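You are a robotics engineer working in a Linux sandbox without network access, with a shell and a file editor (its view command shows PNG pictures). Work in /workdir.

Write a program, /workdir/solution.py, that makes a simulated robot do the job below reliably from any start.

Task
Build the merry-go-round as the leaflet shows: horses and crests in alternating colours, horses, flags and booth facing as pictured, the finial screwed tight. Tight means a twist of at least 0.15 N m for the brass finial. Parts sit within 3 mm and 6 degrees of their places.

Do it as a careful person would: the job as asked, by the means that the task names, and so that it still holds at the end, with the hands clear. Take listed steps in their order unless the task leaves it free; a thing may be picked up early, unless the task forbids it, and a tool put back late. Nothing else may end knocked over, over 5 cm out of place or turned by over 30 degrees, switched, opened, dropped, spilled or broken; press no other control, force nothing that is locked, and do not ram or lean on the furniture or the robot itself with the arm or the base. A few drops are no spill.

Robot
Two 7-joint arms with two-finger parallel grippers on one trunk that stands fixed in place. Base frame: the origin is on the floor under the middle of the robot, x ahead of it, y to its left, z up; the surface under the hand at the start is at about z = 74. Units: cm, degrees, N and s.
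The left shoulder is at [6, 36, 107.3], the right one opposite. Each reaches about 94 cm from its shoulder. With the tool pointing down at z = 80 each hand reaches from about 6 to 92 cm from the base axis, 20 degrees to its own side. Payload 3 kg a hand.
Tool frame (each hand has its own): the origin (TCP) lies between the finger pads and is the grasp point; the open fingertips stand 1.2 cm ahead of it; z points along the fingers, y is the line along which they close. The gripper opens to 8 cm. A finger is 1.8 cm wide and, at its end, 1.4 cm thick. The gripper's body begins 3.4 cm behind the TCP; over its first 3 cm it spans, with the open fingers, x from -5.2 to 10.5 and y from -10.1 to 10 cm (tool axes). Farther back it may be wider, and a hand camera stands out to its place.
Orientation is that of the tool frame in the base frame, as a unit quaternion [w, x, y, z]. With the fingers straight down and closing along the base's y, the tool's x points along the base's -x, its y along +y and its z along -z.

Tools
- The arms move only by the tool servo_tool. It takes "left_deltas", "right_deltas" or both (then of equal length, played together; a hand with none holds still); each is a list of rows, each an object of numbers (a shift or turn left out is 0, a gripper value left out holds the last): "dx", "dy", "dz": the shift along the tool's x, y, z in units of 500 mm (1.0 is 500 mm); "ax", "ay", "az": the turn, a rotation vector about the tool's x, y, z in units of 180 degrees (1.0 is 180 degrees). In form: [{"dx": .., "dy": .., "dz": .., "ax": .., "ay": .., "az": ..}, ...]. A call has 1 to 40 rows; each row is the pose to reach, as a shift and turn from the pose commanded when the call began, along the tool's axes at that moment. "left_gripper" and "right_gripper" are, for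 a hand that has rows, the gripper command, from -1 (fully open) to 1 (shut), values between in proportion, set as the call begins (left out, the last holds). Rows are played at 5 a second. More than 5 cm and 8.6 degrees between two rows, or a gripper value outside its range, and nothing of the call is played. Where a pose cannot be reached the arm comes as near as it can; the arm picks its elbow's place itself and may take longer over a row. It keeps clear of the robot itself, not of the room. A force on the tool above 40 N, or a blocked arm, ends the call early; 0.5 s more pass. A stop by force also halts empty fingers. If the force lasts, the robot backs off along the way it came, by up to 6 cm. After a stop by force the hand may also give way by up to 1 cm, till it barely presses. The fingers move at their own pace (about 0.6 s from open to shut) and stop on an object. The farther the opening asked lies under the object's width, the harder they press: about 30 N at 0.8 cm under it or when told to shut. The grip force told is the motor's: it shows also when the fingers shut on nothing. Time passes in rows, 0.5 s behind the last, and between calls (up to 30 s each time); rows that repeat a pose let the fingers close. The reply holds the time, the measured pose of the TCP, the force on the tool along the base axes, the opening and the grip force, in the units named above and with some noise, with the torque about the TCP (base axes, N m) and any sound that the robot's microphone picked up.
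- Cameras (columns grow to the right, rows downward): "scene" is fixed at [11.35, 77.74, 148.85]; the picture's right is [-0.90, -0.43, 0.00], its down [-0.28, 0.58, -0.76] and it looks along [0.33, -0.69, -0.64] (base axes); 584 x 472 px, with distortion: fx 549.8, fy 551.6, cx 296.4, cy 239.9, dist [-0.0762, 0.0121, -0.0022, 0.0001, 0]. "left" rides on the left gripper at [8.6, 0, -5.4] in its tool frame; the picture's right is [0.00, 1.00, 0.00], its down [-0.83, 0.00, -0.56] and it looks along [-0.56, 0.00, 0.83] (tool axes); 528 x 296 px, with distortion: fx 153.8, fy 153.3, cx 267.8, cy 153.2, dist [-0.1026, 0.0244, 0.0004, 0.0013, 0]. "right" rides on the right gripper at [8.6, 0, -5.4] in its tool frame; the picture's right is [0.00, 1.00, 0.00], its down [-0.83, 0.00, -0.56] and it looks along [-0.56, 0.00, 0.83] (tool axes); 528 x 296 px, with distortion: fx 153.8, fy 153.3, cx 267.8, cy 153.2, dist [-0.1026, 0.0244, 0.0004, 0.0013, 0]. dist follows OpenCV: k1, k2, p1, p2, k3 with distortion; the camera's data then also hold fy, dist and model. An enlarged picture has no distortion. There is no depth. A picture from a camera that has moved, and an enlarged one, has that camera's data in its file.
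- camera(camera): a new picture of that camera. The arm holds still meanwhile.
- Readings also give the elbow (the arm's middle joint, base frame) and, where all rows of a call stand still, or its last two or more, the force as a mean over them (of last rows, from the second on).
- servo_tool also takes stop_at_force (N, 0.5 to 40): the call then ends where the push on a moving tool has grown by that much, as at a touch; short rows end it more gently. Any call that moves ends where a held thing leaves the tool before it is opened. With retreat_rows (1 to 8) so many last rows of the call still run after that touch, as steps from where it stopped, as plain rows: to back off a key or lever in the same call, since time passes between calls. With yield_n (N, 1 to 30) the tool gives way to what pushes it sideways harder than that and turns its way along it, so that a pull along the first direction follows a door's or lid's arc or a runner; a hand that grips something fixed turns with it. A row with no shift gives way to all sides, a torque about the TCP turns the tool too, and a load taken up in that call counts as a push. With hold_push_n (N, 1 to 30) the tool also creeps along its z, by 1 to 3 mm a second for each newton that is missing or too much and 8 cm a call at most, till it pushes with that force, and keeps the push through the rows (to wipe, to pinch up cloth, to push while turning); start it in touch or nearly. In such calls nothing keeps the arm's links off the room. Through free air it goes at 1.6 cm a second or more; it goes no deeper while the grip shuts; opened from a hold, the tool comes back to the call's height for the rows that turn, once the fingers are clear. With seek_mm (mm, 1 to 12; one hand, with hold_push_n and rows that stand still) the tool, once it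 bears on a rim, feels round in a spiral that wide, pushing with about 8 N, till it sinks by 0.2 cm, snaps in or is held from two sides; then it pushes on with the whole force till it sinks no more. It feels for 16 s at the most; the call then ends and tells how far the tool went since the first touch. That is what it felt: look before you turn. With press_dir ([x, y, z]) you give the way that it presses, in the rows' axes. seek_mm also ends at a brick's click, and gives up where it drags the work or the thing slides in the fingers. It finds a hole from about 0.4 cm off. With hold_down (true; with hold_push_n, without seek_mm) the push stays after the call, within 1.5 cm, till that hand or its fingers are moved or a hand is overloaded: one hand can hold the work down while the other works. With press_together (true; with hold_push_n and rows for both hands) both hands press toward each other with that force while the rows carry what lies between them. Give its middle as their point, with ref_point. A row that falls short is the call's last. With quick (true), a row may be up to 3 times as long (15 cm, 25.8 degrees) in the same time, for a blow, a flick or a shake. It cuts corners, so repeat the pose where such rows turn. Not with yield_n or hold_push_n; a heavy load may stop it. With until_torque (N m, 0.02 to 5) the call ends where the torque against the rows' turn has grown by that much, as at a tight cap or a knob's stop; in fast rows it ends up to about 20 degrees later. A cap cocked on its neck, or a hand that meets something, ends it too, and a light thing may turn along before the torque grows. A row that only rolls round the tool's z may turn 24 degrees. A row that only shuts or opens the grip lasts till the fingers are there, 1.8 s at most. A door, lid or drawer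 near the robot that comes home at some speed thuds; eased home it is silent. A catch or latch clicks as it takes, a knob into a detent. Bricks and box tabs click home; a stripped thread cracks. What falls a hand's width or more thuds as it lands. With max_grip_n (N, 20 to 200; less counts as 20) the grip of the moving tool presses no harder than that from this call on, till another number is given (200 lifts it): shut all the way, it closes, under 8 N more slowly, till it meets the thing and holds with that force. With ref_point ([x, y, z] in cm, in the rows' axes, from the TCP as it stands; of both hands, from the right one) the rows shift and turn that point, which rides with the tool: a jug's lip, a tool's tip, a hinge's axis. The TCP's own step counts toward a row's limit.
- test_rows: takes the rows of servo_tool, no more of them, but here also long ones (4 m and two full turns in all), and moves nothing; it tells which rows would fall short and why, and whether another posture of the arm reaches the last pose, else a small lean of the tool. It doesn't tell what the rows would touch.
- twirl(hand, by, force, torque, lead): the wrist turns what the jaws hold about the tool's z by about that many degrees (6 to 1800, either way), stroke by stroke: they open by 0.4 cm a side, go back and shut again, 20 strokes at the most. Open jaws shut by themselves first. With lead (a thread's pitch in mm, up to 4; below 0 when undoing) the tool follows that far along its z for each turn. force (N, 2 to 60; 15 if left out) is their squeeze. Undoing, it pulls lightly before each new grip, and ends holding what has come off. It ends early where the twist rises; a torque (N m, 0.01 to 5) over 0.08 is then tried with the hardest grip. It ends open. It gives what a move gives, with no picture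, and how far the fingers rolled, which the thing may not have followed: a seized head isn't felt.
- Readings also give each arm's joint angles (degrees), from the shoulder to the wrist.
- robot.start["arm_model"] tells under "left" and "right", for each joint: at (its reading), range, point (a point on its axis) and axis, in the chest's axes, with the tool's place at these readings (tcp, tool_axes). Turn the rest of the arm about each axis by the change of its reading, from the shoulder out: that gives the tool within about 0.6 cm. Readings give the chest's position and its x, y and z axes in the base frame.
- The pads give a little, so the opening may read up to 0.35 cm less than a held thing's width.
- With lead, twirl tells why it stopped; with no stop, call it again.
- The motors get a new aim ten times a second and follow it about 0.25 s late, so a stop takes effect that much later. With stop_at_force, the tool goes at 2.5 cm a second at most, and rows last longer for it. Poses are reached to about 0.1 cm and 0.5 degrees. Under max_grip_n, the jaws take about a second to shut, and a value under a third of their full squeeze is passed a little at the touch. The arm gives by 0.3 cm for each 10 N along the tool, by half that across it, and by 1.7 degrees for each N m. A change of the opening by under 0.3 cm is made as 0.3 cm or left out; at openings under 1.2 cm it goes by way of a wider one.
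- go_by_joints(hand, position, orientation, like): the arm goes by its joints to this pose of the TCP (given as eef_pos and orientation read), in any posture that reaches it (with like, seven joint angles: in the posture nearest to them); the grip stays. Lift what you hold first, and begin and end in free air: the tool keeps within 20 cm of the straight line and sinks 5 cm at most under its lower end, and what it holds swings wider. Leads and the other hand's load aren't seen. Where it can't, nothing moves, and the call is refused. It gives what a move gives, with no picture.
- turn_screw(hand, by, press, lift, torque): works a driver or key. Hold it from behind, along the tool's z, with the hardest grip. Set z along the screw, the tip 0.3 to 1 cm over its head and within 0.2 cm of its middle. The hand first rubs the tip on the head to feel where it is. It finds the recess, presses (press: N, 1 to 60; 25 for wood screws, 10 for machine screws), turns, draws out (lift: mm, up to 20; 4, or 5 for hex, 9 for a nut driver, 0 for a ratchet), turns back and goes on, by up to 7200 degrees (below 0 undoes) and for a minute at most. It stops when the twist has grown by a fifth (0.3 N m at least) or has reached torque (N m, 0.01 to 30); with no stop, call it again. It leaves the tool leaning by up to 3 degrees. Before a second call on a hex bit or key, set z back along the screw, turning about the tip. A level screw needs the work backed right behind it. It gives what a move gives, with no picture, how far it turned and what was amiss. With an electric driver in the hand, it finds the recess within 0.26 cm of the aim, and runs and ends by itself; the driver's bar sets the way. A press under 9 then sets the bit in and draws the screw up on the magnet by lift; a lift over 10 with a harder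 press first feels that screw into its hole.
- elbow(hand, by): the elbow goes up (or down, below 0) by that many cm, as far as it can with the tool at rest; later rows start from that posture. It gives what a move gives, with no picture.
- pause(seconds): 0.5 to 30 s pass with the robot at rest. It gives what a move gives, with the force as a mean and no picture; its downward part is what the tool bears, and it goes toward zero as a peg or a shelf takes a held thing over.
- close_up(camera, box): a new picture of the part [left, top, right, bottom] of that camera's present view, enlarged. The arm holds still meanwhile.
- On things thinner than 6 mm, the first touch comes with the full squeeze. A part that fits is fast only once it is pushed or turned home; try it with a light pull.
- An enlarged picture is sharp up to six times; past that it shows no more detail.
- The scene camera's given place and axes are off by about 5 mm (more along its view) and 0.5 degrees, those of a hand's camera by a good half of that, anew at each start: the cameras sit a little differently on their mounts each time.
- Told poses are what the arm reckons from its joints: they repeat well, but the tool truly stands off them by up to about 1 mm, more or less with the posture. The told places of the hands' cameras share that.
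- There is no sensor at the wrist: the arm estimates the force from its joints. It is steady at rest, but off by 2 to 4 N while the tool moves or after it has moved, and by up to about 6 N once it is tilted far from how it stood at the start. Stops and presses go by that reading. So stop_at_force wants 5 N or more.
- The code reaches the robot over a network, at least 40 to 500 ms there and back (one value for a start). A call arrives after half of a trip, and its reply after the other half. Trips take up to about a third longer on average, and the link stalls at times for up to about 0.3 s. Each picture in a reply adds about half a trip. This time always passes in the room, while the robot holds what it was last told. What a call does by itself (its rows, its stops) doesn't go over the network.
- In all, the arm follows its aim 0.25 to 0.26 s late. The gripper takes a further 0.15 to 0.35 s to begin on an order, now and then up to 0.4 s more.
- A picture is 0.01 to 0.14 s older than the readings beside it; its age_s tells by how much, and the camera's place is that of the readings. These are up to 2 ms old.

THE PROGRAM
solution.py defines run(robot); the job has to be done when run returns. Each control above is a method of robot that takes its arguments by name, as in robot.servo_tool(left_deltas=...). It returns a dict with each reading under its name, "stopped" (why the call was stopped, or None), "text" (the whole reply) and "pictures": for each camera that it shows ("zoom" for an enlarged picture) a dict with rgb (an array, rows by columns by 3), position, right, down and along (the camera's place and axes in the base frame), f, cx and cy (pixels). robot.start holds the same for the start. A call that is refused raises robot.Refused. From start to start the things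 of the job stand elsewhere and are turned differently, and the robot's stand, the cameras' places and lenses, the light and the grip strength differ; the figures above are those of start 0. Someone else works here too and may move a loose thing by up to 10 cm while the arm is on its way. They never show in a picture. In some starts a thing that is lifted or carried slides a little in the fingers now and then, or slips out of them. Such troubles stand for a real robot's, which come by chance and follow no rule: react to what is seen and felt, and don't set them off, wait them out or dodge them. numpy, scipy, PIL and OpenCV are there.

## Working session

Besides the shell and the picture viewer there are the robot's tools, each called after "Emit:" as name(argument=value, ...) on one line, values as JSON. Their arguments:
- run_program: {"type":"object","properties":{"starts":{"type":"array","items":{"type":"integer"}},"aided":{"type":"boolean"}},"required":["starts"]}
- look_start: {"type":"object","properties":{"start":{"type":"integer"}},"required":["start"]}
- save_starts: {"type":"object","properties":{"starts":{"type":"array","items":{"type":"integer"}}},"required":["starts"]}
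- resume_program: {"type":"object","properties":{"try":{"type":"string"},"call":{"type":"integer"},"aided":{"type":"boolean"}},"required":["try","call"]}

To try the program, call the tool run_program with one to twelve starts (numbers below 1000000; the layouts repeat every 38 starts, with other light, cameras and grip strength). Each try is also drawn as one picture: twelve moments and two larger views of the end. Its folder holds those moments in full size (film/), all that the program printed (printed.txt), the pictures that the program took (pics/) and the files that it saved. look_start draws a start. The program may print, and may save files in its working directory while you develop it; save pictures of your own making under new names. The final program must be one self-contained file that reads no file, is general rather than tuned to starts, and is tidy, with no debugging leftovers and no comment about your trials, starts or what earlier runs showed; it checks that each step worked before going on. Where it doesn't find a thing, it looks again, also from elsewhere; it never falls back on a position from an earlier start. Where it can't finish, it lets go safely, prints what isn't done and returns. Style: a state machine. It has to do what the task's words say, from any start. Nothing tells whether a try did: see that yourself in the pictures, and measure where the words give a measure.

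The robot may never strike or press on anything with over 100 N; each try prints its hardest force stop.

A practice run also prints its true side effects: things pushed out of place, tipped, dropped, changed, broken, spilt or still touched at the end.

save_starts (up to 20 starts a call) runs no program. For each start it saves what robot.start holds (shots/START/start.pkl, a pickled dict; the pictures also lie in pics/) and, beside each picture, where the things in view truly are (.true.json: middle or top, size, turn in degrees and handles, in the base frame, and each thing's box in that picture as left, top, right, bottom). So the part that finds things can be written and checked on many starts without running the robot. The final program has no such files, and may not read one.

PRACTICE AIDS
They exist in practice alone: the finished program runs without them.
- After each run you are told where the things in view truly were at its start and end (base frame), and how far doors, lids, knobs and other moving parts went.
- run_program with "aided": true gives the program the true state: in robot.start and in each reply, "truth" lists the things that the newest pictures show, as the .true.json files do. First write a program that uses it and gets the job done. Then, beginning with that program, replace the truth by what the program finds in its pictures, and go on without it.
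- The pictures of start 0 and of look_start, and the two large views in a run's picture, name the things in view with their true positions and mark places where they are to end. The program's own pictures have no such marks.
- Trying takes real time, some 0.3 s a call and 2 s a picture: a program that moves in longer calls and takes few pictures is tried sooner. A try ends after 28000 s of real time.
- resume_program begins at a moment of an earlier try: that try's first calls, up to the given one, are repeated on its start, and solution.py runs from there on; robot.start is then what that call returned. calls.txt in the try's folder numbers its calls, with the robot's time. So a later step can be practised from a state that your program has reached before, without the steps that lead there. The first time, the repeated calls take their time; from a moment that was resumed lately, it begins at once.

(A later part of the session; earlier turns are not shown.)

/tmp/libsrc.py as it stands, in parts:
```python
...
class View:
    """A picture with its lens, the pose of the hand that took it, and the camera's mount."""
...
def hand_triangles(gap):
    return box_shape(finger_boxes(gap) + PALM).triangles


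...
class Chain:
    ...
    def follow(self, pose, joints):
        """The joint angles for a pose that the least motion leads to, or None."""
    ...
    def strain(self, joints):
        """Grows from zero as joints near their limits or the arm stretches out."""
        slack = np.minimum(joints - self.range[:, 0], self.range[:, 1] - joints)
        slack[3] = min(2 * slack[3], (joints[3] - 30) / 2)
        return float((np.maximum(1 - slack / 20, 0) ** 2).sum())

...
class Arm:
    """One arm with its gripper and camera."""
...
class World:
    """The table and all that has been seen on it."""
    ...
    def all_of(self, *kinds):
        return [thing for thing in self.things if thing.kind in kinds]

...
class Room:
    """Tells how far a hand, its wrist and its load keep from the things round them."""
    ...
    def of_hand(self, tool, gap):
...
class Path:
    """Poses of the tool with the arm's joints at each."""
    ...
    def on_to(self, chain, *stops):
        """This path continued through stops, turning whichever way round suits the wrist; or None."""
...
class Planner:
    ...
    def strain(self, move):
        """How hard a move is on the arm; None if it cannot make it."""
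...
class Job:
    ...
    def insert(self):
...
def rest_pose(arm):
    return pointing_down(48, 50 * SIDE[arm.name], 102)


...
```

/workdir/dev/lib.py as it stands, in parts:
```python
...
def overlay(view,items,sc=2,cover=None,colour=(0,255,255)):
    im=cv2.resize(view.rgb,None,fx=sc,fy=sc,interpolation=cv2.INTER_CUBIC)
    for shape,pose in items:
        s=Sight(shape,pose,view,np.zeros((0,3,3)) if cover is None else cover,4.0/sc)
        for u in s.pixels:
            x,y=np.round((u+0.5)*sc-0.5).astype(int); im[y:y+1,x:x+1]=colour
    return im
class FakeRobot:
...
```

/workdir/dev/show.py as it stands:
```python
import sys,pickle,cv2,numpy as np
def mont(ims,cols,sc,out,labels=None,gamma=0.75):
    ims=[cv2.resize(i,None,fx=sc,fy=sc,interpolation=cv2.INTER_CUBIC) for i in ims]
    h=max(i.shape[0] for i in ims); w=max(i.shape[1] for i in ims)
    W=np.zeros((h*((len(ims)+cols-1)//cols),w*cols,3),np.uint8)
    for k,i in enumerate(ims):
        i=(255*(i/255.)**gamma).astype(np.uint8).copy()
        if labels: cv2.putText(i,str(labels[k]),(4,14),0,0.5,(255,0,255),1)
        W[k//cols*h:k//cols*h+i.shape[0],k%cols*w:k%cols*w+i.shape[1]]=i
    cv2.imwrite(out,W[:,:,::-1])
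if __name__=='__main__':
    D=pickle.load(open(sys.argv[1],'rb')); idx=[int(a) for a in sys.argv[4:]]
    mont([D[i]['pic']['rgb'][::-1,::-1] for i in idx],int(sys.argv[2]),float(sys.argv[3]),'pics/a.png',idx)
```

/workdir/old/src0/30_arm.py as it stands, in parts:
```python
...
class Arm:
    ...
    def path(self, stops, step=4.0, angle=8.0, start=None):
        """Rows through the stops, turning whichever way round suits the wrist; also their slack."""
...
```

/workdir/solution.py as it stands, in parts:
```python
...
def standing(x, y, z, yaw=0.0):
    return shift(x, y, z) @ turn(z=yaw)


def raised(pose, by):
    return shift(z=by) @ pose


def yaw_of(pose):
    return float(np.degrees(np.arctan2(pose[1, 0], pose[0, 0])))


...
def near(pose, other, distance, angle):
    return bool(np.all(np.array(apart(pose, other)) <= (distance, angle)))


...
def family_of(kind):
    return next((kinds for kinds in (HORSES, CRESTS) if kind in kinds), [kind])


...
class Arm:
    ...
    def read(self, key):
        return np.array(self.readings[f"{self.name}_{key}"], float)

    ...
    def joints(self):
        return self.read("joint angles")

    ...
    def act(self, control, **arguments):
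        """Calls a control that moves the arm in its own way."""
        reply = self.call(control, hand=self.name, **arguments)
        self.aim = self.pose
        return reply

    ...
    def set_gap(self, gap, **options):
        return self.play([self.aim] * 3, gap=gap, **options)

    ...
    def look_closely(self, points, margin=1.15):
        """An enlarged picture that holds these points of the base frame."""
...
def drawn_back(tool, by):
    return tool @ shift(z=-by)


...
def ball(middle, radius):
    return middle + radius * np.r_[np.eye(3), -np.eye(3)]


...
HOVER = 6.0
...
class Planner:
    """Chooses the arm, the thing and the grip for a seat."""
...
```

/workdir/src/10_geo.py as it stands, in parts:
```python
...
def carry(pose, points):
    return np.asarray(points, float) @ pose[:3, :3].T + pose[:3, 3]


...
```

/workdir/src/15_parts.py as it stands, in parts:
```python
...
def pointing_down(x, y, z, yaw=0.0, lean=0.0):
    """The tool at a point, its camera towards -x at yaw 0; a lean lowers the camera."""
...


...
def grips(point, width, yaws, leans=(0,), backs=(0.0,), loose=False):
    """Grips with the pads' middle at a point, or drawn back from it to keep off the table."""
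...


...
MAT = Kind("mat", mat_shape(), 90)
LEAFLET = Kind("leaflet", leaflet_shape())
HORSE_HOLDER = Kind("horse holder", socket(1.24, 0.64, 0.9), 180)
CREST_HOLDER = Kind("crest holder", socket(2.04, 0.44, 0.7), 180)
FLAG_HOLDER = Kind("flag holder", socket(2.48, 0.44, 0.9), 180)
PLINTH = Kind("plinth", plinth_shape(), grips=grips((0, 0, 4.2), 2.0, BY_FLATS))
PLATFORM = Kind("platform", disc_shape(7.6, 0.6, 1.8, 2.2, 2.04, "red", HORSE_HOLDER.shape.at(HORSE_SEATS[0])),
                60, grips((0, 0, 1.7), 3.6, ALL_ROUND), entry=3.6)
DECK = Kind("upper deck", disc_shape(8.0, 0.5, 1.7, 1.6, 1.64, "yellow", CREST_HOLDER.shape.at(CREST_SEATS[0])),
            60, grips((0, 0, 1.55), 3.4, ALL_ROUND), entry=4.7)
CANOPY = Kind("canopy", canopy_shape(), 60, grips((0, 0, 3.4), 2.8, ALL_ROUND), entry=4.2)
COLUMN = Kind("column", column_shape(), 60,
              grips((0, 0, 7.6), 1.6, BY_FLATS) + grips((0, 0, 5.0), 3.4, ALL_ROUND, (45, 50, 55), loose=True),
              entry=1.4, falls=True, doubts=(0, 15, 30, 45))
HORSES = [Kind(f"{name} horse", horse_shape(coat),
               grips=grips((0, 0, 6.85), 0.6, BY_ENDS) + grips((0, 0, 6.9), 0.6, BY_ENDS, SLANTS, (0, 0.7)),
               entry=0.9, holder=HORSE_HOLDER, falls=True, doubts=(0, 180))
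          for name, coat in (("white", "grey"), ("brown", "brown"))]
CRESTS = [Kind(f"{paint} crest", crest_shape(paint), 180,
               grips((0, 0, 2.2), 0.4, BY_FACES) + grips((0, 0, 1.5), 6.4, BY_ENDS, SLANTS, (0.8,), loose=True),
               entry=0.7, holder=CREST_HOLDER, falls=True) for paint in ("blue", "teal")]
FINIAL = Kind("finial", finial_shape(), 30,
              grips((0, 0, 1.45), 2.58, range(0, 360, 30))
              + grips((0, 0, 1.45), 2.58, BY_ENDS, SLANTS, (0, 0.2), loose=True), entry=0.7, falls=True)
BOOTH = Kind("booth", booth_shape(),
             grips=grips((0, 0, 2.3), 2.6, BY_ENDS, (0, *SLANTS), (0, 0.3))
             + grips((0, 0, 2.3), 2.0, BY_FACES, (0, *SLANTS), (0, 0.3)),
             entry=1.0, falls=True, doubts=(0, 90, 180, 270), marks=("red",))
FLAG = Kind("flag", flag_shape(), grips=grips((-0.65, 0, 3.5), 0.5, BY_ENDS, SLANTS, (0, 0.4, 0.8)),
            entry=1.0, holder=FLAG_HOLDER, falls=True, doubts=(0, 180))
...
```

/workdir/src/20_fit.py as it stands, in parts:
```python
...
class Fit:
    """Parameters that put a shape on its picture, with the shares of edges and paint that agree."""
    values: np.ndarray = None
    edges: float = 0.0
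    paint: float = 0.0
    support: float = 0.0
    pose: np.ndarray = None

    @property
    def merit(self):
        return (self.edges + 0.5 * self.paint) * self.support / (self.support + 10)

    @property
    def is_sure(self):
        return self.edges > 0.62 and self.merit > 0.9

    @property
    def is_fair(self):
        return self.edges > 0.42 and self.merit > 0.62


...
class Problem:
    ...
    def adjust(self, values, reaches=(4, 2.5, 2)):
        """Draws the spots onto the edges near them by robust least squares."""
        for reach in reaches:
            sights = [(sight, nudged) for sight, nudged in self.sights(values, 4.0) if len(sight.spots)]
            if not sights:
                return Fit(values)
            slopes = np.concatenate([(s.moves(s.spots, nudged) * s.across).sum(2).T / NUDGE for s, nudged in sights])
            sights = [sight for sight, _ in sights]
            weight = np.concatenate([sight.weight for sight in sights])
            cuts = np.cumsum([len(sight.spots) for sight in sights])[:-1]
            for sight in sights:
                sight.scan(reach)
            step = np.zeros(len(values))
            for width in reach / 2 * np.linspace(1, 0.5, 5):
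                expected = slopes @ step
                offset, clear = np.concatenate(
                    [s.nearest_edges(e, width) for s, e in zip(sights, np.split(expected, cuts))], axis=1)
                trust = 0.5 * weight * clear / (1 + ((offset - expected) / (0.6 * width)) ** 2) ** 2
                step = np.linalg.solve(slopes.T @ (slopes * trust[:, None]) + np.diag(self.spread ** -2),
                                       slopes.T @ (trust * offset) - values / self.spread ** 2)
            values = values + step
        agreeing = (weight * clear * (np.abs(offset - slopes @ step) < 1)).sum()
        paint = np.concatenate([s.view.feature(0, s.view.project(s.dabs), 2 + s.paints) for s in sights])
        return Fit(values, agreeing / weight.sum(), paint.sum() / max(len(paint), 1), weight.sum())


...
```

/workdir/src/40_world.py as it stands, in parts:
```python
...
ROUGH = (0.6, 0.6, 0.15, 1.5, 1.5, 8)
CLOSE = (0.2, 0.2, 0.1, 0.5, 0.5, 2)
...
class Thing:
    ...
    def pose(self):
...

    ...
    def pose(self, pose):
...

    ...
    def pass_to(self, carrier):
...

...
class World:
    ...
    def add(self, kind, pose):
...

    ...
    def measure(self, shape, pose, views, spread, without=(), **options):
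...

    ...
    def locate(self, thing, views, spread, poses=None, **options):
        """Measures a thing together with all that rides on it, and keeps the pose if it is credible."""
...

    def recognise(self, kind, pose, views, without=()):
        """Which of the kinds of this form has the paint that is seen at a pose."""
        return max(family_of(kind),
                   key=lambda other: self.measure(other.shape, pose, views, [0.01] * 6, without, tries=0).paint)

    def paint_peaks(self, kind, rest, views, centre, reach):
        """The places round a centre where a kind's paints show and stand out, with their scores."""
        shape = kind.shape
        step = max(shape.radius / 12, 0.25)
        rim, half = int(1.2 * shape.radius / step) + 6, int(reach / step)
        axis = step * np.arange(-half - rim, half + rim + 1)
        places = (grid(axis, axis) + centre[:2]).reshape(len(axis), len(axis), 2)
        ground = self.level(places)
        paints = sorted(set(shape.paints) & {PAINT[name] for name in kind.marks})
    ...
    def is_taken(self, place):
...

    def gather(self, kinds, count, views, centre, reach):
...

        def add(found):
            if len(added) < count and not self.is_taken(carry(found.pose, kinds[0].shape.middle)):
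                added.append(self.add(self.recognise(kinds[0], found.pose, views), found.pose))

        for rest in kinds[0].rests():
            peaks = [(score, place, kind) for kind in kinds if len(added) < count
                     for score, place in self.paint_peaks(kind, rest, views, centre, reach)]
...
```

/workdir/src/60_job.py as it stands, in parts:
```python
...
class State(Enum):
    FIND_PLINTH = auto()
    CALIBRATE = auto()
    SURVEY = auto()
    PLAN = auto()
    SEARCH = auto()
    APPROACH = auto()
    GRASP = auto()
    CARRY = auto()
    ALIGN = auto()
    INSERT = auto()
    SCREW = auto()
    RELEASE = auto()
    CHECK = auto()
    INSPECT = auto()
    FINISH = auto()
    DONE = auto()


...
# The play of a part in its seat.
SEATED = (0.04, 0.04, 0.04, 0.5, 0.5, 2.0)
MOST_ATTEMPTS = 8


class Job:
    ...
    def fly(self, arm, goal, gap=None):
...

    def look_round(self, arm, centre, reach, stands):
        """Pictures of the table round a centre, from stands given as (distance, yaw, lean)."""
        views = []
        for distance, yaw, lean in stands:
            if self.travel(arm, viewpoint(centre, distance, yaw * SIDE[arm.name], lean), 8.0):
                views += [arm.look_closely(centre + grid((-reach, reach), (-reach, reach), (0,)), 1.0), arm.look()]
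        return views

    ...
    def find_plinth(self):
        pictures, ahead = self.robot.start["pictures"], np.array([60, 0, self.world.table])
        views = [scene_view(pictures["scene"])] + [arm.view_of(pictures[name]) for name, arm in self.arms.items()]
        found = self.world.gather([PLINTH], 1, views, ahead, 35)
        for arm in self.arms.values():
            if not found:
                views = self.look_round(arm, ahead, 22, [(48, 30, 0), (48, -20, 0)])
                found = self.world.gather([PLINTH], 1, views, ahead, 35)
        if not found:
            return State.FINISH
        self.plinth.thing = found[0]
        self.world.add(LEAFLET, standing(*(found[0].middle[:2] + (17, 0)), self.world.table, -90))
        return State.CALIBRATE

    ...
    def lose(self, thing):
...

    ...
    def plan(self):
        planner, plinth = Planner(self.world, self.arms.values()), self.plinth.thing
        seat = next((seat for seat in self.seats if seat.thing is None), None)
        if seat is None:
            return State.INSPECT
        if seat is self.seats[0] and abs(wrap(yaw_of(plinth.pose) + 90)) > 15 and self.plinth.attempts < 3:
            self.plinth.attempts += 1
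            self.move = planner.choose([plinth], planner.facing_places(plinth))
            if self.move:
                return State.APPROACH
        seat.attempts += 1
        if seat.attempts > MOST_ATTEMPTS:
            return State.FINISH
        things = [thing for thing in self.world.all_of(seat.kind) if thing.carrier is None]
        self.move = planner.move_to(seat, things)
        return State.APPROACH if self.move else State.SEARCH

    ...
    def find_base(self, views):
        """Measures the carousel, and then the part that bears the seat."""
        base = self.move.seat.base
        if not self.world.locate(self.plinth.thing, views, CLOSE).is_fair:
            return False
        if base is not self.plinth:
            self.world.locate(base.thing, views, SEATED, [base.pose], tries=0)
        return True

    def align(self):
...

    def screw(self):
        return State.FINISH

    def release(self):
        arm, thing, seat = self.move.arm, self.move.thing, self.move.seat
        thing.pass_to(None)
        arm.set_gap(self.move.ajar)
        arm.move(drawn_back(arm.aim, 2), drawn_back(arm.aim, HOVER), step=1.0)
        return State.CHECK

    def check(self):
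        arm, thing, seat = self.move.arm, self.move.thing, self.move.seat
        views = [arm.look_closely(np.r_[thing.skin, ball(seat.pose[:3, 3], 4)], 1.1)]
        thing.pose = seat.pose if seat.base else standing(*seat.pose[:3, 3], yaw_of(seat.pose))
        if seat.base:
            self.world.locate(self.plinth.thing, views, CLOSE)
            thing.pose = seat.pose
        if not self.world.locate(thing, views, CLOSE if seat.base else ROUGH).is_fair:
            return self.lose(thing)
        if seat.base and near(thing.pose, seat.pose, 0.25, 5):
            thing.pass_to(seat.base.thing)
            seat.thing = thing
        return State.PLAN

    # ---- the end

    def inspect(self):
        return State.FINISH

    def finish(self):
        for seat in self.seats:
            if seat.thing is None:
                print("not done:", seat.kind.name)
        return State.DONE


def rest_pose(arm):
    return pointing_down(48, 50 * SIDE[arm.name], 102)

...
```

```bash
cd /workdir; cat > dev/vf.py <<'E'
"""view fits: python dev/vf.py RUN n1 n2 ... ; suffix r = raw, b = before pose"""
import sys; sys.path.insert(0,'/workdir/dev')
from lib import *
KINDS={k.name:k for k in [MAT,LEAFLET,HORSE_HOLDER,CREST_HOLDER,FLAG_HOLDER,PLINTH,PLATFORM,DECK,CANOPY,COLUMN,*HORSES,*CRESTS,FINIAL,BOOTH,FLAG]}
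def many(path):
    with open(path,'rb') as f:
        while True:
            try: yield pickle.load(f)
            except EOFError: return
def rdir(r): return glob.glob('/workdir/runs/'+r+'*')[0] if not glob.glob('/workdir/runs/'+r) else '/workdir/runs/'+r
def getviews(r):
    out={}
    for d in many(rdir(r)+'/views.pkl'):
        out[d['n']]=d
    return out
def asview(d):
    v=View({**d['pic'],'rgb':cv2.imdecode(d['png'],1)},d['tool'],d['mount'],d['gap'],d['cast']); v.n=d['n']; return v
if __name__=='__main__':
    V=getviews(sys.argv[1]); F=list(many(rdir(sys.argv[1])+'/fits.pkl')); ims=[]
    for a in sys.argv[2:]:
        n=int(a.rstrip('rb')); v=asview(V[n]); fs=[f for f in F if n in f['views']]; items=[]
        if fs and not a.endswith('r'):
            items=[(KINDS[k].shape,p) for k,p,_ in fs[-1]['world'] if k not in('mat','leaflet')]
        cover=np.concatenate([carry(p,s.triangles) for s,p in items]+[carry(v.tool,hand_triangles(v.gap))])
        ims.append(overlay(v,items,1.5,cover)[::-1,::-1])
    mont(ims,2 if len(ims)>1 else 1,1,'/workdir/pics/a.png',sys.argv[2:])
E
python dev/vf.py 013 214 248 253r 259; grep -A32 "APPROACH call 242" runs/013_start1/log.txt | grep fit | cut -c1-170;  grep -B3 -A3 "v\[259" runs/013_start1/log.txt | cut -c1-170
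```

```text
    fit blue crest  v[244] s0.60 e 0.75 p 0.00 n  121 d [-0.01 -0.03  0.02  0.11 -0.18  0.32] TRUE err [-0.01  0.03 -0.03] yaw 0.4 tilt 0 0.1s
    fit blue crest  v[246] s0.20 e 0.75 p 0.00 n  140 d [-0.01  0.   -0.02 -0.05  0.04 -0.12] TRUE err [-0.03  0.03 -0.04] yaw 0.3 tilt 0 0.1s
    fit blue crest  v[250] s0.08 e 0.79 p 0.00 n  113 d [-0.01  0.    0.01  0.04 -0.23 -0.46] TRUE err [ 0.04 -0.02 -0.13] yaw 0.0 tilt 0 0.1s
    fit blue crest  v[252] s0.08 e 0.80 p 0.00 n   90 d [-0.01  0.    0.01 -0.03  0.14  0.16] TRUE err [ 0.02  0.01 -0.09] yaw 0.2 tilt 1 0.1s
    fit plinth      v[252] s0.20 e 0.69 p 0.88 n  512 d [-0.02 -0.   -0.05 -0.1   0.03 -0.06] TRUE err [ 0.    0.09 -0.1 ] yaw 0.8 tilt 0 0.4s
    fit upper deck  v[252] s0.04 e 0.72 p 0.88 n  442 d [-0.    0.   -0.    0.02  0.03  0.11] TRUE err [ 0.01  0.04 -0.08] yaw 0.3 tilt 0 0.0s
    fit blue crest  v[254] s0.08 e 0.78 p 0.00 n  102 d [ 0.   -0.   -0.    0.02 -0.03  0.18] TRUE err [ 0.05  0.07 -0.06] yaw 0.1 tilt 1 0.1s
    fit plinth      v[254] s0.20 e 0.73 p 0.91 n  369 d [-0.04 -0.02  0.05  0.09  0.12  0.  ] TRUE err [-0.04  0.06 -0.05] yaw 0.8 tilt 0 0.2s
    fit upper deck  v[254] s0.04 e 0.78 p 0.90 n  341 d [ 0.    0.    0.    0.02 -0.02  0.02] TRUE err [-0.01  0.01 -0.03] yaw 0.3 tilt 0 0.0s
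    fit plinth      v[259] s0.20 e 0.67 p 0.89 n  426 d [-0.06  0.04  0.02  0.16  0.32 -0.07] TRUE err [-0.09  0.1  -0.03] yaw 0.7 tilt 0 0.5s
    fit blue crest  v[259] s0.20 e 0.49 p 0.00 n  131 BAD d [-0.09  0.31 -0.   -0.08 -0.02  1.19] TRUE err [-0.   -0.13 -0.06] yaw 0.3 tilt 8 0.0s
    fit blue crest  v[261] s0.60 e 0.78 p 0.00 n  122 d [ 0.03  0.    0.01 -0.    0.07  0.28] TRUE err [ 0.01  0.05 -0.02] yaw -0.0 tilt 0 0.1s
  #257 servo_tool r rows 3 t 488 pos [68.8  -8.16 87.92] F [-0.6  1.8  0.6] gap 1.45 J [-115  -52  128   92   45   60  -28]  
  #258 servo_tool r rows 10 t 491 pos [68.75 -8.09 93.88] F [ 0.   0.4 -0.7] gap 1.45 J [-114  -47  125   91   41   65  -26]  
CHECK call 258 real 341
    fit plinth      v[259] s0.20 e 0.67 p 0.89 n  426 d [-0.06  0.04  0.02  0.16  0.32 -0.07] TRUE err [-0.09  0.1  -0.03] yaw 0.7 tilt 0 0.5s
    fit blue crest  v[259] s0.20 e 0.49 p 0.00 n  131 BAD d [-0.09  0.31 -0.   -0.08 -0.02  1.19] TRUE err [-0.   -0.13 -0.06] yaw 0.3 tilt 8 0.0s
PLAN call 259 real 342
APPROACH call 259 real 342 blue crest right seat at [ 66.28 -19.45  76.26] yaws 93 27 leans 1 0 cost 1.12
  #260 servo_tool r rows 16 t 496 pos [ 66.24 -19.38  83.24] F [ 0.8  1.2 -2.2] gap 2.35 J [-125  -42  138  108   39   44 -101]  Traceback (most recent call last):
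  File "/workdir/dev/vf.py", line 21, in <module>
    n=int(a.rstrip('rb')); v=asview(V[n]); fs=[f for f in F if n in f['views']]; items=[]
                                    ~^^^
KeyError: 248
```

```bash
cd /workdir; python dev/vf.py 013 244 246r 214 254 259 259r
```

```text
(no output)
```

View /workdir/pics/a.png

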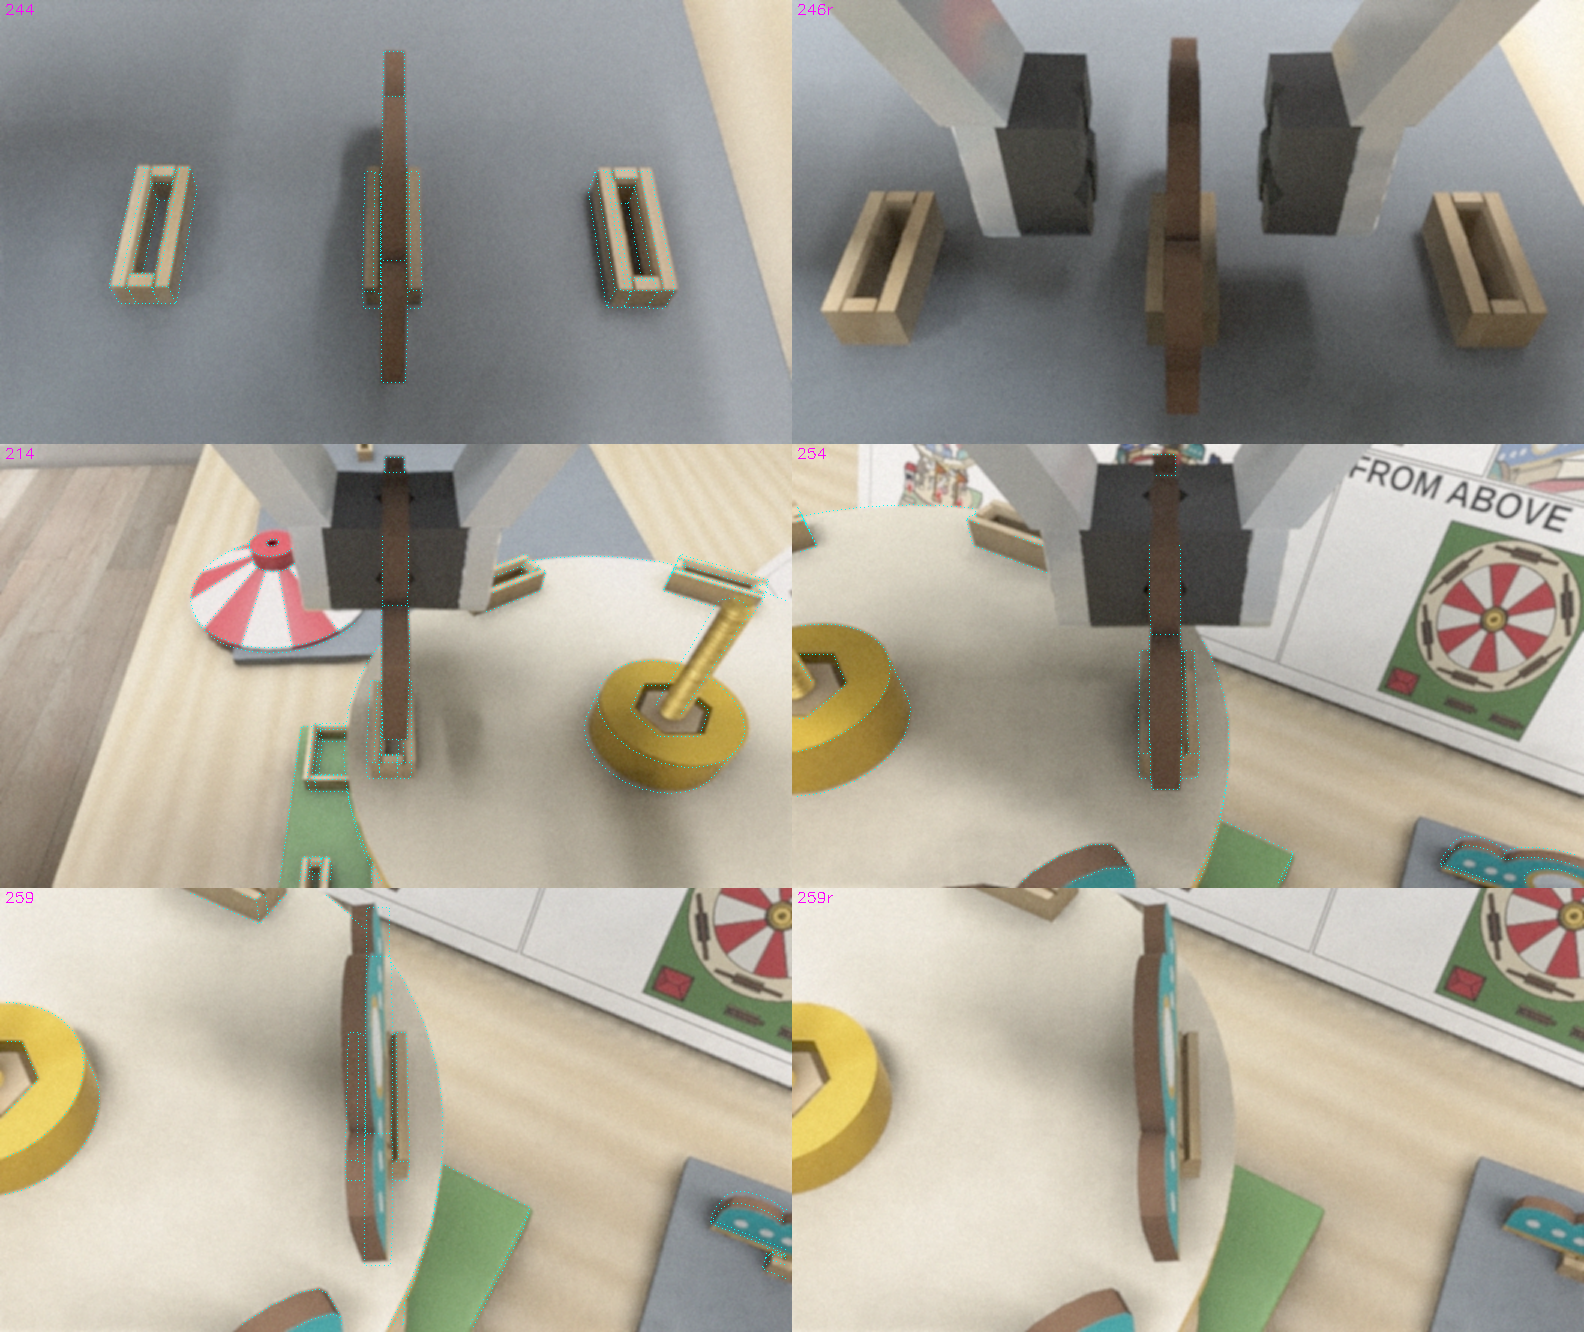

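```bash
cd /workdir; grep -E "#(215|217|218|219|220|236|238|239|240|241|253|255|256|257|258) " runs/013_start1/log.txt | cut -c1-150; grep -E "v\[(221|242|259)\]" runs/013_start1/log.txt | cut -c1-170; python - <<'E'
import sys; sys.path.insert(0,'/workdir/dev')
from vf import *
V=getviews('013')
for n in (203,214,216,221,237,242,252,254,259,261,267):
    if n in V: print(n,[(t['name'][-5:],t['centre'],t['yaw'],t['tilt']) for t in V[n]['truth'] if ('crest' in t['name'] or 'deck' in t['name']) and t['centre'][2]>80])
E
```

```text
  #215 servo_tool r rows 7 t 412 pos [58.72 -1.78 89.01] F [ 1.4  0.8 -0.9] gap 0.37 J [-105  -36  134  108   35   49  -76]  
  #217 servo_tool r rows 2 t 414 pos [58.83 -1.84 88.82] F [0.1 1.6 0.1] gap 0.37 J [-105  -37  134  108   35   49  -76]  
  #218 servo_tool r rows 10 t 416 pos [58.83 -1.78 87.76] F [1.4 1.  0.4] gap 0.37 J [-106  -38  135  108   36   48  -77]  
  #219 servo_tool r rows 3 t 418 pos [58.82 -1.78 87.76] F [1.6 0.9 0.1] gap 1.47 J [-106  -38  135  108   36   48  -77]  
  #220 servo_tool r rows 9 t 420 pos [58.78 -1.87 93.74] F [-1.1  0.6  0.3] gap 1.47 J [-103  -32  131  108   31   54  -73]  
  #236 servo_tool r rows 6 t 453 pos [61.94 -7.86 89.14] F [ 1.2  0.6 -0.8] gap 0.35 J [-98 -50 116 107  53  59  28]  
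  #238 servo_tool r rows 2 t 454 pos [61.92 -7.78 88.86] F [1.7 1.1 0.3] gap 0.35 J [-98 -50 116 107  53  59  28]  
  #239 servo_tool r rows 10 t 457 pos [61.86 -7.8  87.81] F [ 0.5  1.2 -0.6] gap 0.35 J [-98 -51 117 107  54  58  27]  
  #240 servo_tool r rows 3 t 459 pos [61.86 -7.8  87.82] F [ 0.6  1.1 -0.7] gap 1.45 J [-98 -51 117 107  54  58  27]  
  #241 servo_tool r rows 10 t 461 pos [61.89 -7.79 93.77] F [0.2 0.8 0. ] gap 1.45 J [-95 -47 111 106  49  63  29]  
  #253 servo_tool r rows 6 t 483 pos [68.77 -8.03 89.28] F [ 0.   0.3 -0.4] gap 0.35 J [-115  -51  127   91   44   61  -27]  
  #255 servo_tool r rows 2 t 484 pos [68.78 -8.14 88.97] F [-1.2  1.5 -0.6] gap 0.35 J [-115  -51  128   92   45   61  -28]  
  #256 servo_tool r rows 10 t 487 pos [68.8  -8.16 87.92] F [-0.6  1.9  0.8] gap 0.35 J [-115  -52  128   92   45   60  -28]  
  #257 servo_tool r rows 3 t 488 pos [68.8  -8.16 87.92] F [-0.6  1.8  0.6] gap 1.45 J [-115  -52  128   92   45   60  -28]  
  #258 servo_tool r rows 10 t 491 pos [68.75 -8.09 93.88] F [ 0.   0.4 -0.7] gap 1.45 J [-114  -47  125   91   41   65  -26]  
    fit plinth      v[221] s0.20 e 0.75 p 0.90 n  657 d [-0.04 -0.02  0.04  0.02  0.13 -0.35] TRUE err [-0.08  0.03 -0.03] yaw 0.1 tilt 0 0.4s
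    fit blue crest  v[221] s0.20 e 0.78 p 0.00 n  122 d [ 0.02 -0.02 -0.02 -0.02  0.03  0.1 ] TRUE err [ 0.02  0.04 -0.03] yaw -0.3 tilt 0 0.0s
    fit plinth      v[242] s0.20 e 0.75 p 0.88 n  370 d [ 0.02  0.03  0.01 -0.02 -0.21  0.08] TRUE err [ 0.02  0.09 -0.06] yaw 0.8 tilt 0 0.4s
    fit teal crest  v[242] s0.20 e 0.81 p 0.00 n  134 d [ 0.05 -0.01  0.03 -0.02 -0.04  0.45] TRUE err [-0.02 -0.01 -0.04] yaw -0.3 tilt 0 0.0s
    fit plinth      v[259] s0.20 e 0.67 p 0.89 n  426 d [-0.06  0.04  0.02  0.16  0.32 -0.07] TRUE err [-0.09  0.1  -0.03] yaw 0.7 tilt 0 0.5s
    fit blue crest  v[259] s0.20 e 0.49 p 0.00 n  131 BAD d [-0.09  0.31 -0.   -0.08 -0.02  1.19] TRUE err [-0.   -0.13 -0.06] yaw 0.3 tilt 8 0.0s
203 [(' deck', [65.6, -2.1, 85.6], 147.0, 0)]
214 [(' deck', [65.6, -2.1, 85.6], 147.0, 0), ('crest', [58.8, -1.9, 90.2], 87.0, 1)]
216 [(' deck', [65.6, -2.1, 85.6], 147.0, 0), ('crest', [58.7, -1.8, 88.1], 87.0, 0)]
221 [(' deck', [65.6, -2.1, 85.6], 147.0, 0), ('crest', [58.8, -1.8, 86.9], 87.0, 0)]
237 [(' deck', [65.6, -2.1, 85.6], 147.0, 0), ('crest', [58.8, -1.8, 86.9], 87.0, 0), ('crest', [62.0, -7.9, 88.2], 147.0, 1)]
242 [(' deck', [65.6, -2.1, 85.6], 147.0, 0), ('crest', [58.8, -1.8, 86.9], 87.0, 0), ('crest', [62.0, -7.8, 86.9], 148.0, 0)]
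252 [(' deck', [65.6, -2.1, 85.6], 147.0, 0), ('crest', [58.8, -1.8, 86.9], 87.0, 0), ('crest', [68.6, -8.1, 90.1], 27.0, 1), ('crest', [62.0, -7.8, 86.9], 148.0, 0)]
254 [(' deck', [65.6, -2.1, 85.6], 147.0, 0), ('crest', [58.8, -1.8, 86.9], 87.0, 0), ('crest', [68.7, -8.1, 88.2], 27.0, 1), ('crest', [62.0, -7.8, 86.9], 148.0, 0)]
259 [(' deck', [65.6, -2.1, 85.6], 147.0, 0), ('crest', [58.8, -1.8, 86.9], 87.0, 0), ('crest', [68.7, -8.0, 86.9], 27.0, 8), ('crest', [62.0, -7.9, 86.9], 148.0, 0)]
261 [(' deck', [65.6, -2.1, 85.6], 147.0, 0), ('crest', [58.8, -1.8, 86.9], 87.0, 0), ('crest', [68.7, -8.0, 86.9], 27.0, 8), ('crest', [62.0, -7.9, 86.9], 148.0, 0)]
267 [(' deck', [65.6, -2.1, 85.6], 147.0, 0), ('crest', [58.8, -1.8, 86.9], 87.0, 0), ('crest', [68.7, -8.0, 86.9], 27.0, 8), ('crest', [62.0, -7.9, 86.9], 148.0, 0)]
```

```bash
cd /workdir; head -2 runs/013_start1/calls.txt; tail -1 runs/013_start1/calls.txt; ls runs/013_start1/st | tr '\n' ' '; cd dev; python - <<'E'
from lib import *
r=FakeRobot(1); rd=dict(r.start); a=Arm(r,'right',rd); print(a.chain.range.T)
for z in (77,83,97):
  print('z',z)
  for y in (-45,-35,-25,-15,0):
    s=''
    for x in range(24,92,4):
        p=Path([a.aim],[a.joints]).on_to(a.chain,pointing_down(55,y,z),pointing_down(x,y,z))
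        s+=' %4s'%('-' if p is None else '%.1f'%a.chain.strain(p.postures[-1]))
    print('%4d'%y,s)
print(a.chain.follow(rest_pose(a),a.joints))
print([round(FakeRobot(n).start['chest position'][2],1) for n in range(12)])
E
```

```text
1 3.9 s servo_tool
2 7.3 s servo_tool
286 530.2 s servo_tool
0094_PLAN.pkl 0099_CARRY.pkl 0104_ALIGN.pkl 0112_PLAN.pkl 0118_CARRY.pkl 0123_ALIGN.pkl 0131_PLAN.pkl 0137_CARRY.pkl 0141_ALIGN.pkl 0149_PLAN.pkl 0154_CARRY.pkl 0158_ALIGN.pkl 0166_PLAN.pkl 0172_CARRY.pkl 0176_ALIGN.pkl 0184_PLAN.pkl 0189_CARRY.pkl 0195_ALIGN.pkl 0203_PLAN.pkl 0208_CARRY.pkl 0213_ALIGN.pkl 0221_PLAN.pkl 0224_PLAN.pkl 0230_CARRY.pkl 0234_ALIGN.pkl 0242_PLAN.pkl 0247_CARRY.pkl 0251_ALIGN.pkl 0259_PLAN.pkl 0264_CARRY.pkl 0268_ALIGN.pkl 0274_ALIGN.pkl 0280_ALIGN.pkl [[-164.  -99. -164.    6. -164.  -33. -209.]
 [ 164.   99.  164.  174.  164.  179.  119.]]
z 77
 -45     -  1.0  1.0  0.2  0.0  0.0  0.0  0.0  0.0  0.0  0.0  0.0  0.0  0.0  0.0  0.2    -
 -35     -  1.2  1.0  0.4  0.0  0.0  0.0  0.0  0.0  0.0  0.0  0.0  0.0  0.0  0.0  0.1    -
 -25   2.0  1.0  0.9  0.1  0.0  0.0  0.0  0.0  0.0  0.0  0.0  0.0  0.0  0.0  0.0  0.3    -
 -15   1.0  0.3  0.0  0.0  0.0  0.0  0.0  0.0  0.0  0.0  0.0  0.0  0.0  0.0  0.1    -    -
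   0   0.0  0.0  0.0  0.0  0.0  0.0  0.0  0.0  0.0  0.0  0.0  0.0  0.0  0.3    -    -    -
z 83
 -45     -    -  0.9  0.5  0.0  0.0  0.0  0.0  0.0  0.0  0.0  0.0  0.0  0.0  0.0  0.1    -
 -35     -    -  1.0  0.9  0.1  0.0  0.0  0.0  0.0  0.0  0.0  0.0  0.0  0.0  0.0  0.1    -
 -25     -    -  1.0  0.4  0.0  0.0  0.0  0.0  0.0  0.0  0.0  0.0  0.0  0.0  0.0  0.2    -
 -15   0.9  0.8  0.1  0.0  0.0  0.0  0.0  0.0  0.0  0.0  0.0  0.0  0.0  0.0  0.0  1.1    -
   0   0.0  0.0  0.0  0.0  0.0  0.0  0.0  0.0  0.0  0.0  0.0  0.0  0.0  0.2    -    -    -
z 97
 -45     -  1.1  0.9  0.1  0.0  0.0  0.0  0.0  0.0  0.0  0.0  0.0  0.0  0.0  0.0  0.2    -
 -35     -    -  1.0  0.3  0.0  0.0  0.0  0.0  0.0  0.0  0.0  0.0  0.0  0.0  0.0  0.2    -
 -25     -  1.0  0.7  0.1  0.0  0.0  0.0  0.0  0.0  0.0  0.0  0.0  0.0  0.0  0.0  0.3    -
 -15   0.8  0.2  0.0  0.0  0.0  0.0  0.0  0.0  0.0  0.0  0.0  0.0  0.0  0.0  0.1    -    -
   0   0.0  0.0  0.0  0.0  0.0  0.0  0.0  0.0  0.0  0.0  0.0  0.0  0.0  0.3    -    -    -
[ -8.74 -14.5   -9.57 142.51  -3.03  51.84 -16.14]
[107.3, 107.3, 107.3, 107.3, 107.3, 107.3, 107.3, 107.3, 107.3, 107.3, 107.3, 107.3]
```

```bash
cd /workdir; python - <<'E'
p='src/20_fit.py'; s=open(p).read()
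s=s.replace('''    support: float = 0.0
    pose: np.ndarray = None
''','''    support: float = 0.0
    dabs: int = 0
    pose: np.ndarray = None
''')
s=s.replace('''        return (self.edges + 0.5 * self.paint) * self.support / (self.support + 10)
''','''        paint = (self.paint * self.dabs + 0.5) / (self.dabs + 1)
        return (self.edges + 0.5 * paint) * self.support / (self.support + 10)
''')
s=s.replace("paint.sum() / max(len(paint), 1), weight.sum())","paint.sum() / max(len(paint), 1), weight.sum(), len(paint))")
open(p,'w').write(s)

p='src/40_world.py'; s=open(p).read()
a=s.index('    def recognise('); b=s.index('    def paint_peaks')
s=s[:a]+'''    def recognise(self, kind, pose, views, without=()):
        """The kind of this form whose paint is seen at a pose; the given one where that is unclear."""
        def evidence(other):
            found = self.measure(other.shape, pose, views, [0.01] * 6, without, tries=0)
            return found.paint * found.dabs + 2 * (other is kind)

        return max(family_of(kind), key=evidence)

'''+s[b:]
s=s.replace('''        def add(found):
            if len(added) < count and not self.is_taken(carry(found.pose, kinds[0].shape.middle)):
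                added.append(self.add(self.recognise(kinds[0], found.pose, views), found.pose))
''','''        def add(kind, found):
            if len(added) < count and not self.is_taken(carry(found.pose, kind.shape.middle)):
                added.append(self.add(self.recognise(kind, found.pose, views), found.pose))
''')
s=s.replace('''                    add(found)
                elif found.is_fair:
                    doubtful.append(found)
        for found in sorted(doubtful, key=lambda found: -found.merit):
            add(found)
''','''                    add(kind, found)
                elif found.is_fair:
                    doubtful.append((kind, found))
        for kind, found in sorted(doubtful, key=lambda guess: -guess[1].merit):
            add(kind, found)
''')
open(p,'w').write(s)

p='src/60_job.py'; s=open(p).read()
s=s.replace('''    CHECK = auto()
''','''    CHECK = auto()
    STRAIGHTEN = auto()
''')
s=s.replace('''SEATED = (0.04, 0.04, 0.04, 0.5, 0.5, 2.0)
''','''SEATED = (0.05, 0.05, 0.05, 0.5, 0.5, 2.0)
LET_GO = (0.15, 0.15, 0.15, 4.0, 2.5, 3.0)
''')
s=s.replace('''        if not self.world.locate(self.plinth.thing, views, CLOSE).is_fair:
            return False
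        if base is not self.plinth:
            self.world.locate(base.thing, views, SEATED, [base.pose], tries=0)
        return True
''','''        if not self.find_carousel(views):
            return False
        if base is not self.plinth:
            self.world.locate(base.thing, views, SEATED)
        return True

    def find_carousel(self, views):
        plinth = self.plinth.thing
        level = standing(*plinth.pose[:2, 3], self.world.table, yaw_of(plinth.pose))
        return self.world.locate(plinth, views, CLOSE, [level], frame=level).is_fair
''')
a=s.index('    def screw(self)'); b=s.index('    def release')
s=s[:a]+'''    def screw(self):
        arm = self.move.arm
        reply = arm.act("twirl", by=1800, lead=1.0, torque=0.2)
        return State.RELEASE

'''+s[b:]
a=s.index('    def check(self)'); b=s.index('    # ---- the end')
s=s[:a]+'''    def check(self):
        arm, thing, seat = self.move.arm, self.move.thing, self.move.seat
        views = [arm.look_closely(np.r_[thing.skin, ball(seat.pose[:3, 3], 4)], 1.1)]
        if not seat.base:
            thing.pose = standing(*seat.pose[:3, 3], yaw_of(seat.pose))
            return State.PLAN if self.world.locate(thing, views, ROUGH).is_fair else self.lose(thing)
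        self.find_base(views)
        if not self.world.locate(thing, views, LET_GO, [seat.pose], frame=seat.pose, tries=4).is_fair:
            return self.lose(thing)
        if near(thing.pose, seat.pose, 0.2, 3.5):
            thing.pass_to(seat.base.thing)
            seat.thing = thing
        elif thing.kind.holder and near(thing.pose, seat.pose, 0.25, 12) and seat.attempts < MOST_ATTEMPTS:
            return State.STRAIGHTEN
        return State.PLAN

    def straighten(self):
        """Stands up a part that leans in its socket, by closing the fingers nearly on it."""
        move = self.move
        move.seat.attempts += 1
        move.arm.set_gap(move.wide)
        if not move.arm.move(drawn_back(move.place, 3), move.place, step=0.5, stop_at_force=8):
            move.arm.set_gap(move.grip.width + 0.3)
            move.arm.set_gap(move.ajar)
        move.arm.move(drawn_back(move.place, HOVER), step=1.0)
        return State.CHECK

'''+s[b:]
s=s.replace('''        planner, plinth = Planner(self.world, self.arms.values()), self.plinth.thing
''','''        for arm in self.arms.values():
            self.unwind(arm)
        planner, plinth = Planner(self.world, self.arms.values()), self.plinth.thing
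''')
s=s.replace('''    def look_round(self''','''    def unwind(self, arm):
        """Brings back to its easy posture an arm whose upper joints have crept round."""
        if np.abs(arm.joints[[0, 2]]).max() > 80 and self.fly(arm, raised(rest_pose(arm), 3)):
            arm.act("go_by_joints", position=rest_pose(arm)[:3, 3].tolist(), orientation=[0, 0, 1, 0], like=EASY_POSTURE)

    def look_round(self''')
s=s.replace('''MOST_ATTEMPTS = 8
''','''MOST_ATTEMPTS = 8
EASY_POSTURE = [0, -15, 0, 142, 0, 52, 0]
''')
open(p,'w').write(s)
E
echo "{'resume':'/workdir/runs/013_start1/st/0221_PLAN.pkl'}" > dev/cfg.txt;  cat src/*.py dev/tail.py > solution.py
```

```text
(no output)
```

Emit:
resume_program(try="013_start1", call=221, aided=true)

```text
start 1: the program ran to its end; ended at 556 s after 72 calls; force stops 0; side effects: none; picture: runs/014_start1/film.png
truly, at the start (base frame, cm): fairground plinth middle [63.9, -2.1, 76.9], turned -93.0 degrees; round platform middle [72.3, 34.4, 75.8], turned 74.0 degrees; carousel horse middle [58.2, 37.4, 78.6], turned -90.0 degrees; carousel horse middle [53.0, 30.4, 78.6], turned -90.0 degrees; carousel horse middle [75.2, 18.5, 78.6], turned -90.0 degrees; carousel horse middle [53.0, 37.4, 78.6], turned -90.0 degrees; carousel horse middle [70.6, 18.5, 78.6], turned -90.0 degrees; carousel horse middle [66.0, 18.5, 78.6], turned -90.0 degrees; centre column middle [54.9, -28.7, 80.3], turned -87.0 degrees; upper deck middle [73.0, -36.9, 75.5], turned 151.0 degrees; painted crest middle [52.5, -20.2, 76.3], turned -87.0 degrees; painted crest middle [57.1, -20.0, 76.3], turned -87.0 degrees; painted crest middle [66.3, -19.5, 76.3], turned -87.0 degrees; painted crest middle [61.7, -19.7, 76.3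], turned -87.0 degrees; painted crest middle [70.9, -19.2, 76.3], turned -87.0 degrees; painted crest middle [75.4, -19.0, 76.3], turned -87.0 degrees
truly, at the end (base frame, cm): fairground plinth middle [63.9, -2.1, 76.9], turned -93.0 degrees; round platform middle [65.6, -2.2, 77.3], turned 88.0 degrees; carousel horse middle [68.4, 2.5, 80.7], turned 147.0 degrees; carousel horse middle [63.0, 2.6, 80.7], turned -152.0 degrees; carousel horse middle [68.1, -6.9, 80.7], turned 27.0 degrees; carousel horse middle [62.7, -6.8, 80.7], turned -33.0 degrees; carousel horse middle [60.2, -2.0, 80.7], turned -93.0 degrees; carousel horse middle [70.9, -2.3, 80.7], turned 87.0 degrees; centre column middle [65.6, -2.1, 84.0], turned -93.0 degrees; upper deck middle [65.6, -2.1, 85.6], turned 148.0 degrees; painted crest middle [58.8, -1.8, 86.9], turned 88.0 degrees; painted crest middle [61.9, -7.9, 86.9], turned 148.0 degrees; painted crest middle [68.8, -8.1, 86.9], turned -152.0 degrees; painted crest middle [72.3, -2.4, 86.9], turned -93.0 degrees; painted crest middle [69.2, 3.6, 86.9], turned 147.0 degrees; painted crest middle [75.5, -19.0, 76.3], turned -87.0 degrees
not done: teal crest
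not done: canopy
not done: finial
not done: booth
not done: flag
not done: flag
seated 14 attempts [1, 1, 1, 1, 1, 1, 1, 1, 1, 1, 1, 1, 1, 1, 1, 0, 0, 0, 0, 0] calls 293 real 188 cpu 13
```

```bash
cd /workdir; python dev/sl.py 014 40; grep -E "twirl|go_by" runs/014_start1/log.txt
```

```text
== 014_start1
#225 teal crest r y94>-33:
#242 blue crest r y93>27:
#259 teal crest r y93>87:
#276 blue crest r y93>-32: [CAR crest v284 e0.81 p0.00 TRUE  0. 0.1 -0.21 y-0.4] [CHE plinth v293 e0.65 p0.90] SEARCH FINISH
  #223 go_by_joints l rows 0 t 426 pos [ 48.01  50.04 102.03] F [ 0.1 -0.9  1. ] gap 1.54 J [ -8 -15 -10 142  -3  52 -16]  
  #225 go_by_joints r rows 0 t 436 pos [ 48.01 -50.   102.02] F [ 1.1  1.3 -0.8] gap 1.47 J [ -8 -15 -10 143  -3  52 -16]  
```

```bash
cd /workdir; cat > dev/st.py <<'E'
import sys; sys.path.insert(0,'/workdir/dev')
import lib; from vf import *
def loadstate(r,n):
    path=glob.glob(rdir(r)+'/st/%04d_*.pkl'%n)[0]
    class U(pickle.Unpickler):
        def persistent_load(s,p): return {'k':lambda:KINDS[p[1]],'r':lambda:None,'s':lambda:State[p[1]],'c':lambda:getattr(lib,p[1])}[p[0]]()
    return U(open(path,'rb')).load()[0]
def why(job,room,tool,gap):
    out=[]
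    for t in job.world.things+['clutter']:
        w=World(job.world.table); w.things=job.world.all_of(MAT)
        if t=='clutter': w.clutter=job.world.clutter
        else: w.things=w.things+[t]
        try: c=Room(w).of_hand(tool,gap)
        except Exception: continue
        if c<0.6: out.append((t if t=='clutter' else t.kind.name,round(c,2)))
    return out
E
python - <<'E'
import sys; sys.path.insert(0,'/workdir/dev')
from st import *
job=loadstate('014',293); W=job.world; P=Planner(W,job.arms.values())
seat=next(s for s in job.seats if s.thing is None); th=[t for t in W.all_of(seat.kind) if t.carrier is None]
print(len(th),len(W.clutter),W.all_of(LEAFLET)[0].pose[:3,3],yaw_of(W.all_of(LEAFLET)[0].pose))
for g in seat.kind.grips[:2]:
    print('pick',why(job,None,th[0].pose@g.pose,2.4),'place',why(job,None,seat.pose@g.pose,1.5))
E
```

```text
1 157 [82.48 -1.76 73.78] -92.5146613921526
pick [('leaflet', np.float64(-1.22))] place []
pick [('leaflet', np.float64(-1.22))] place []
```

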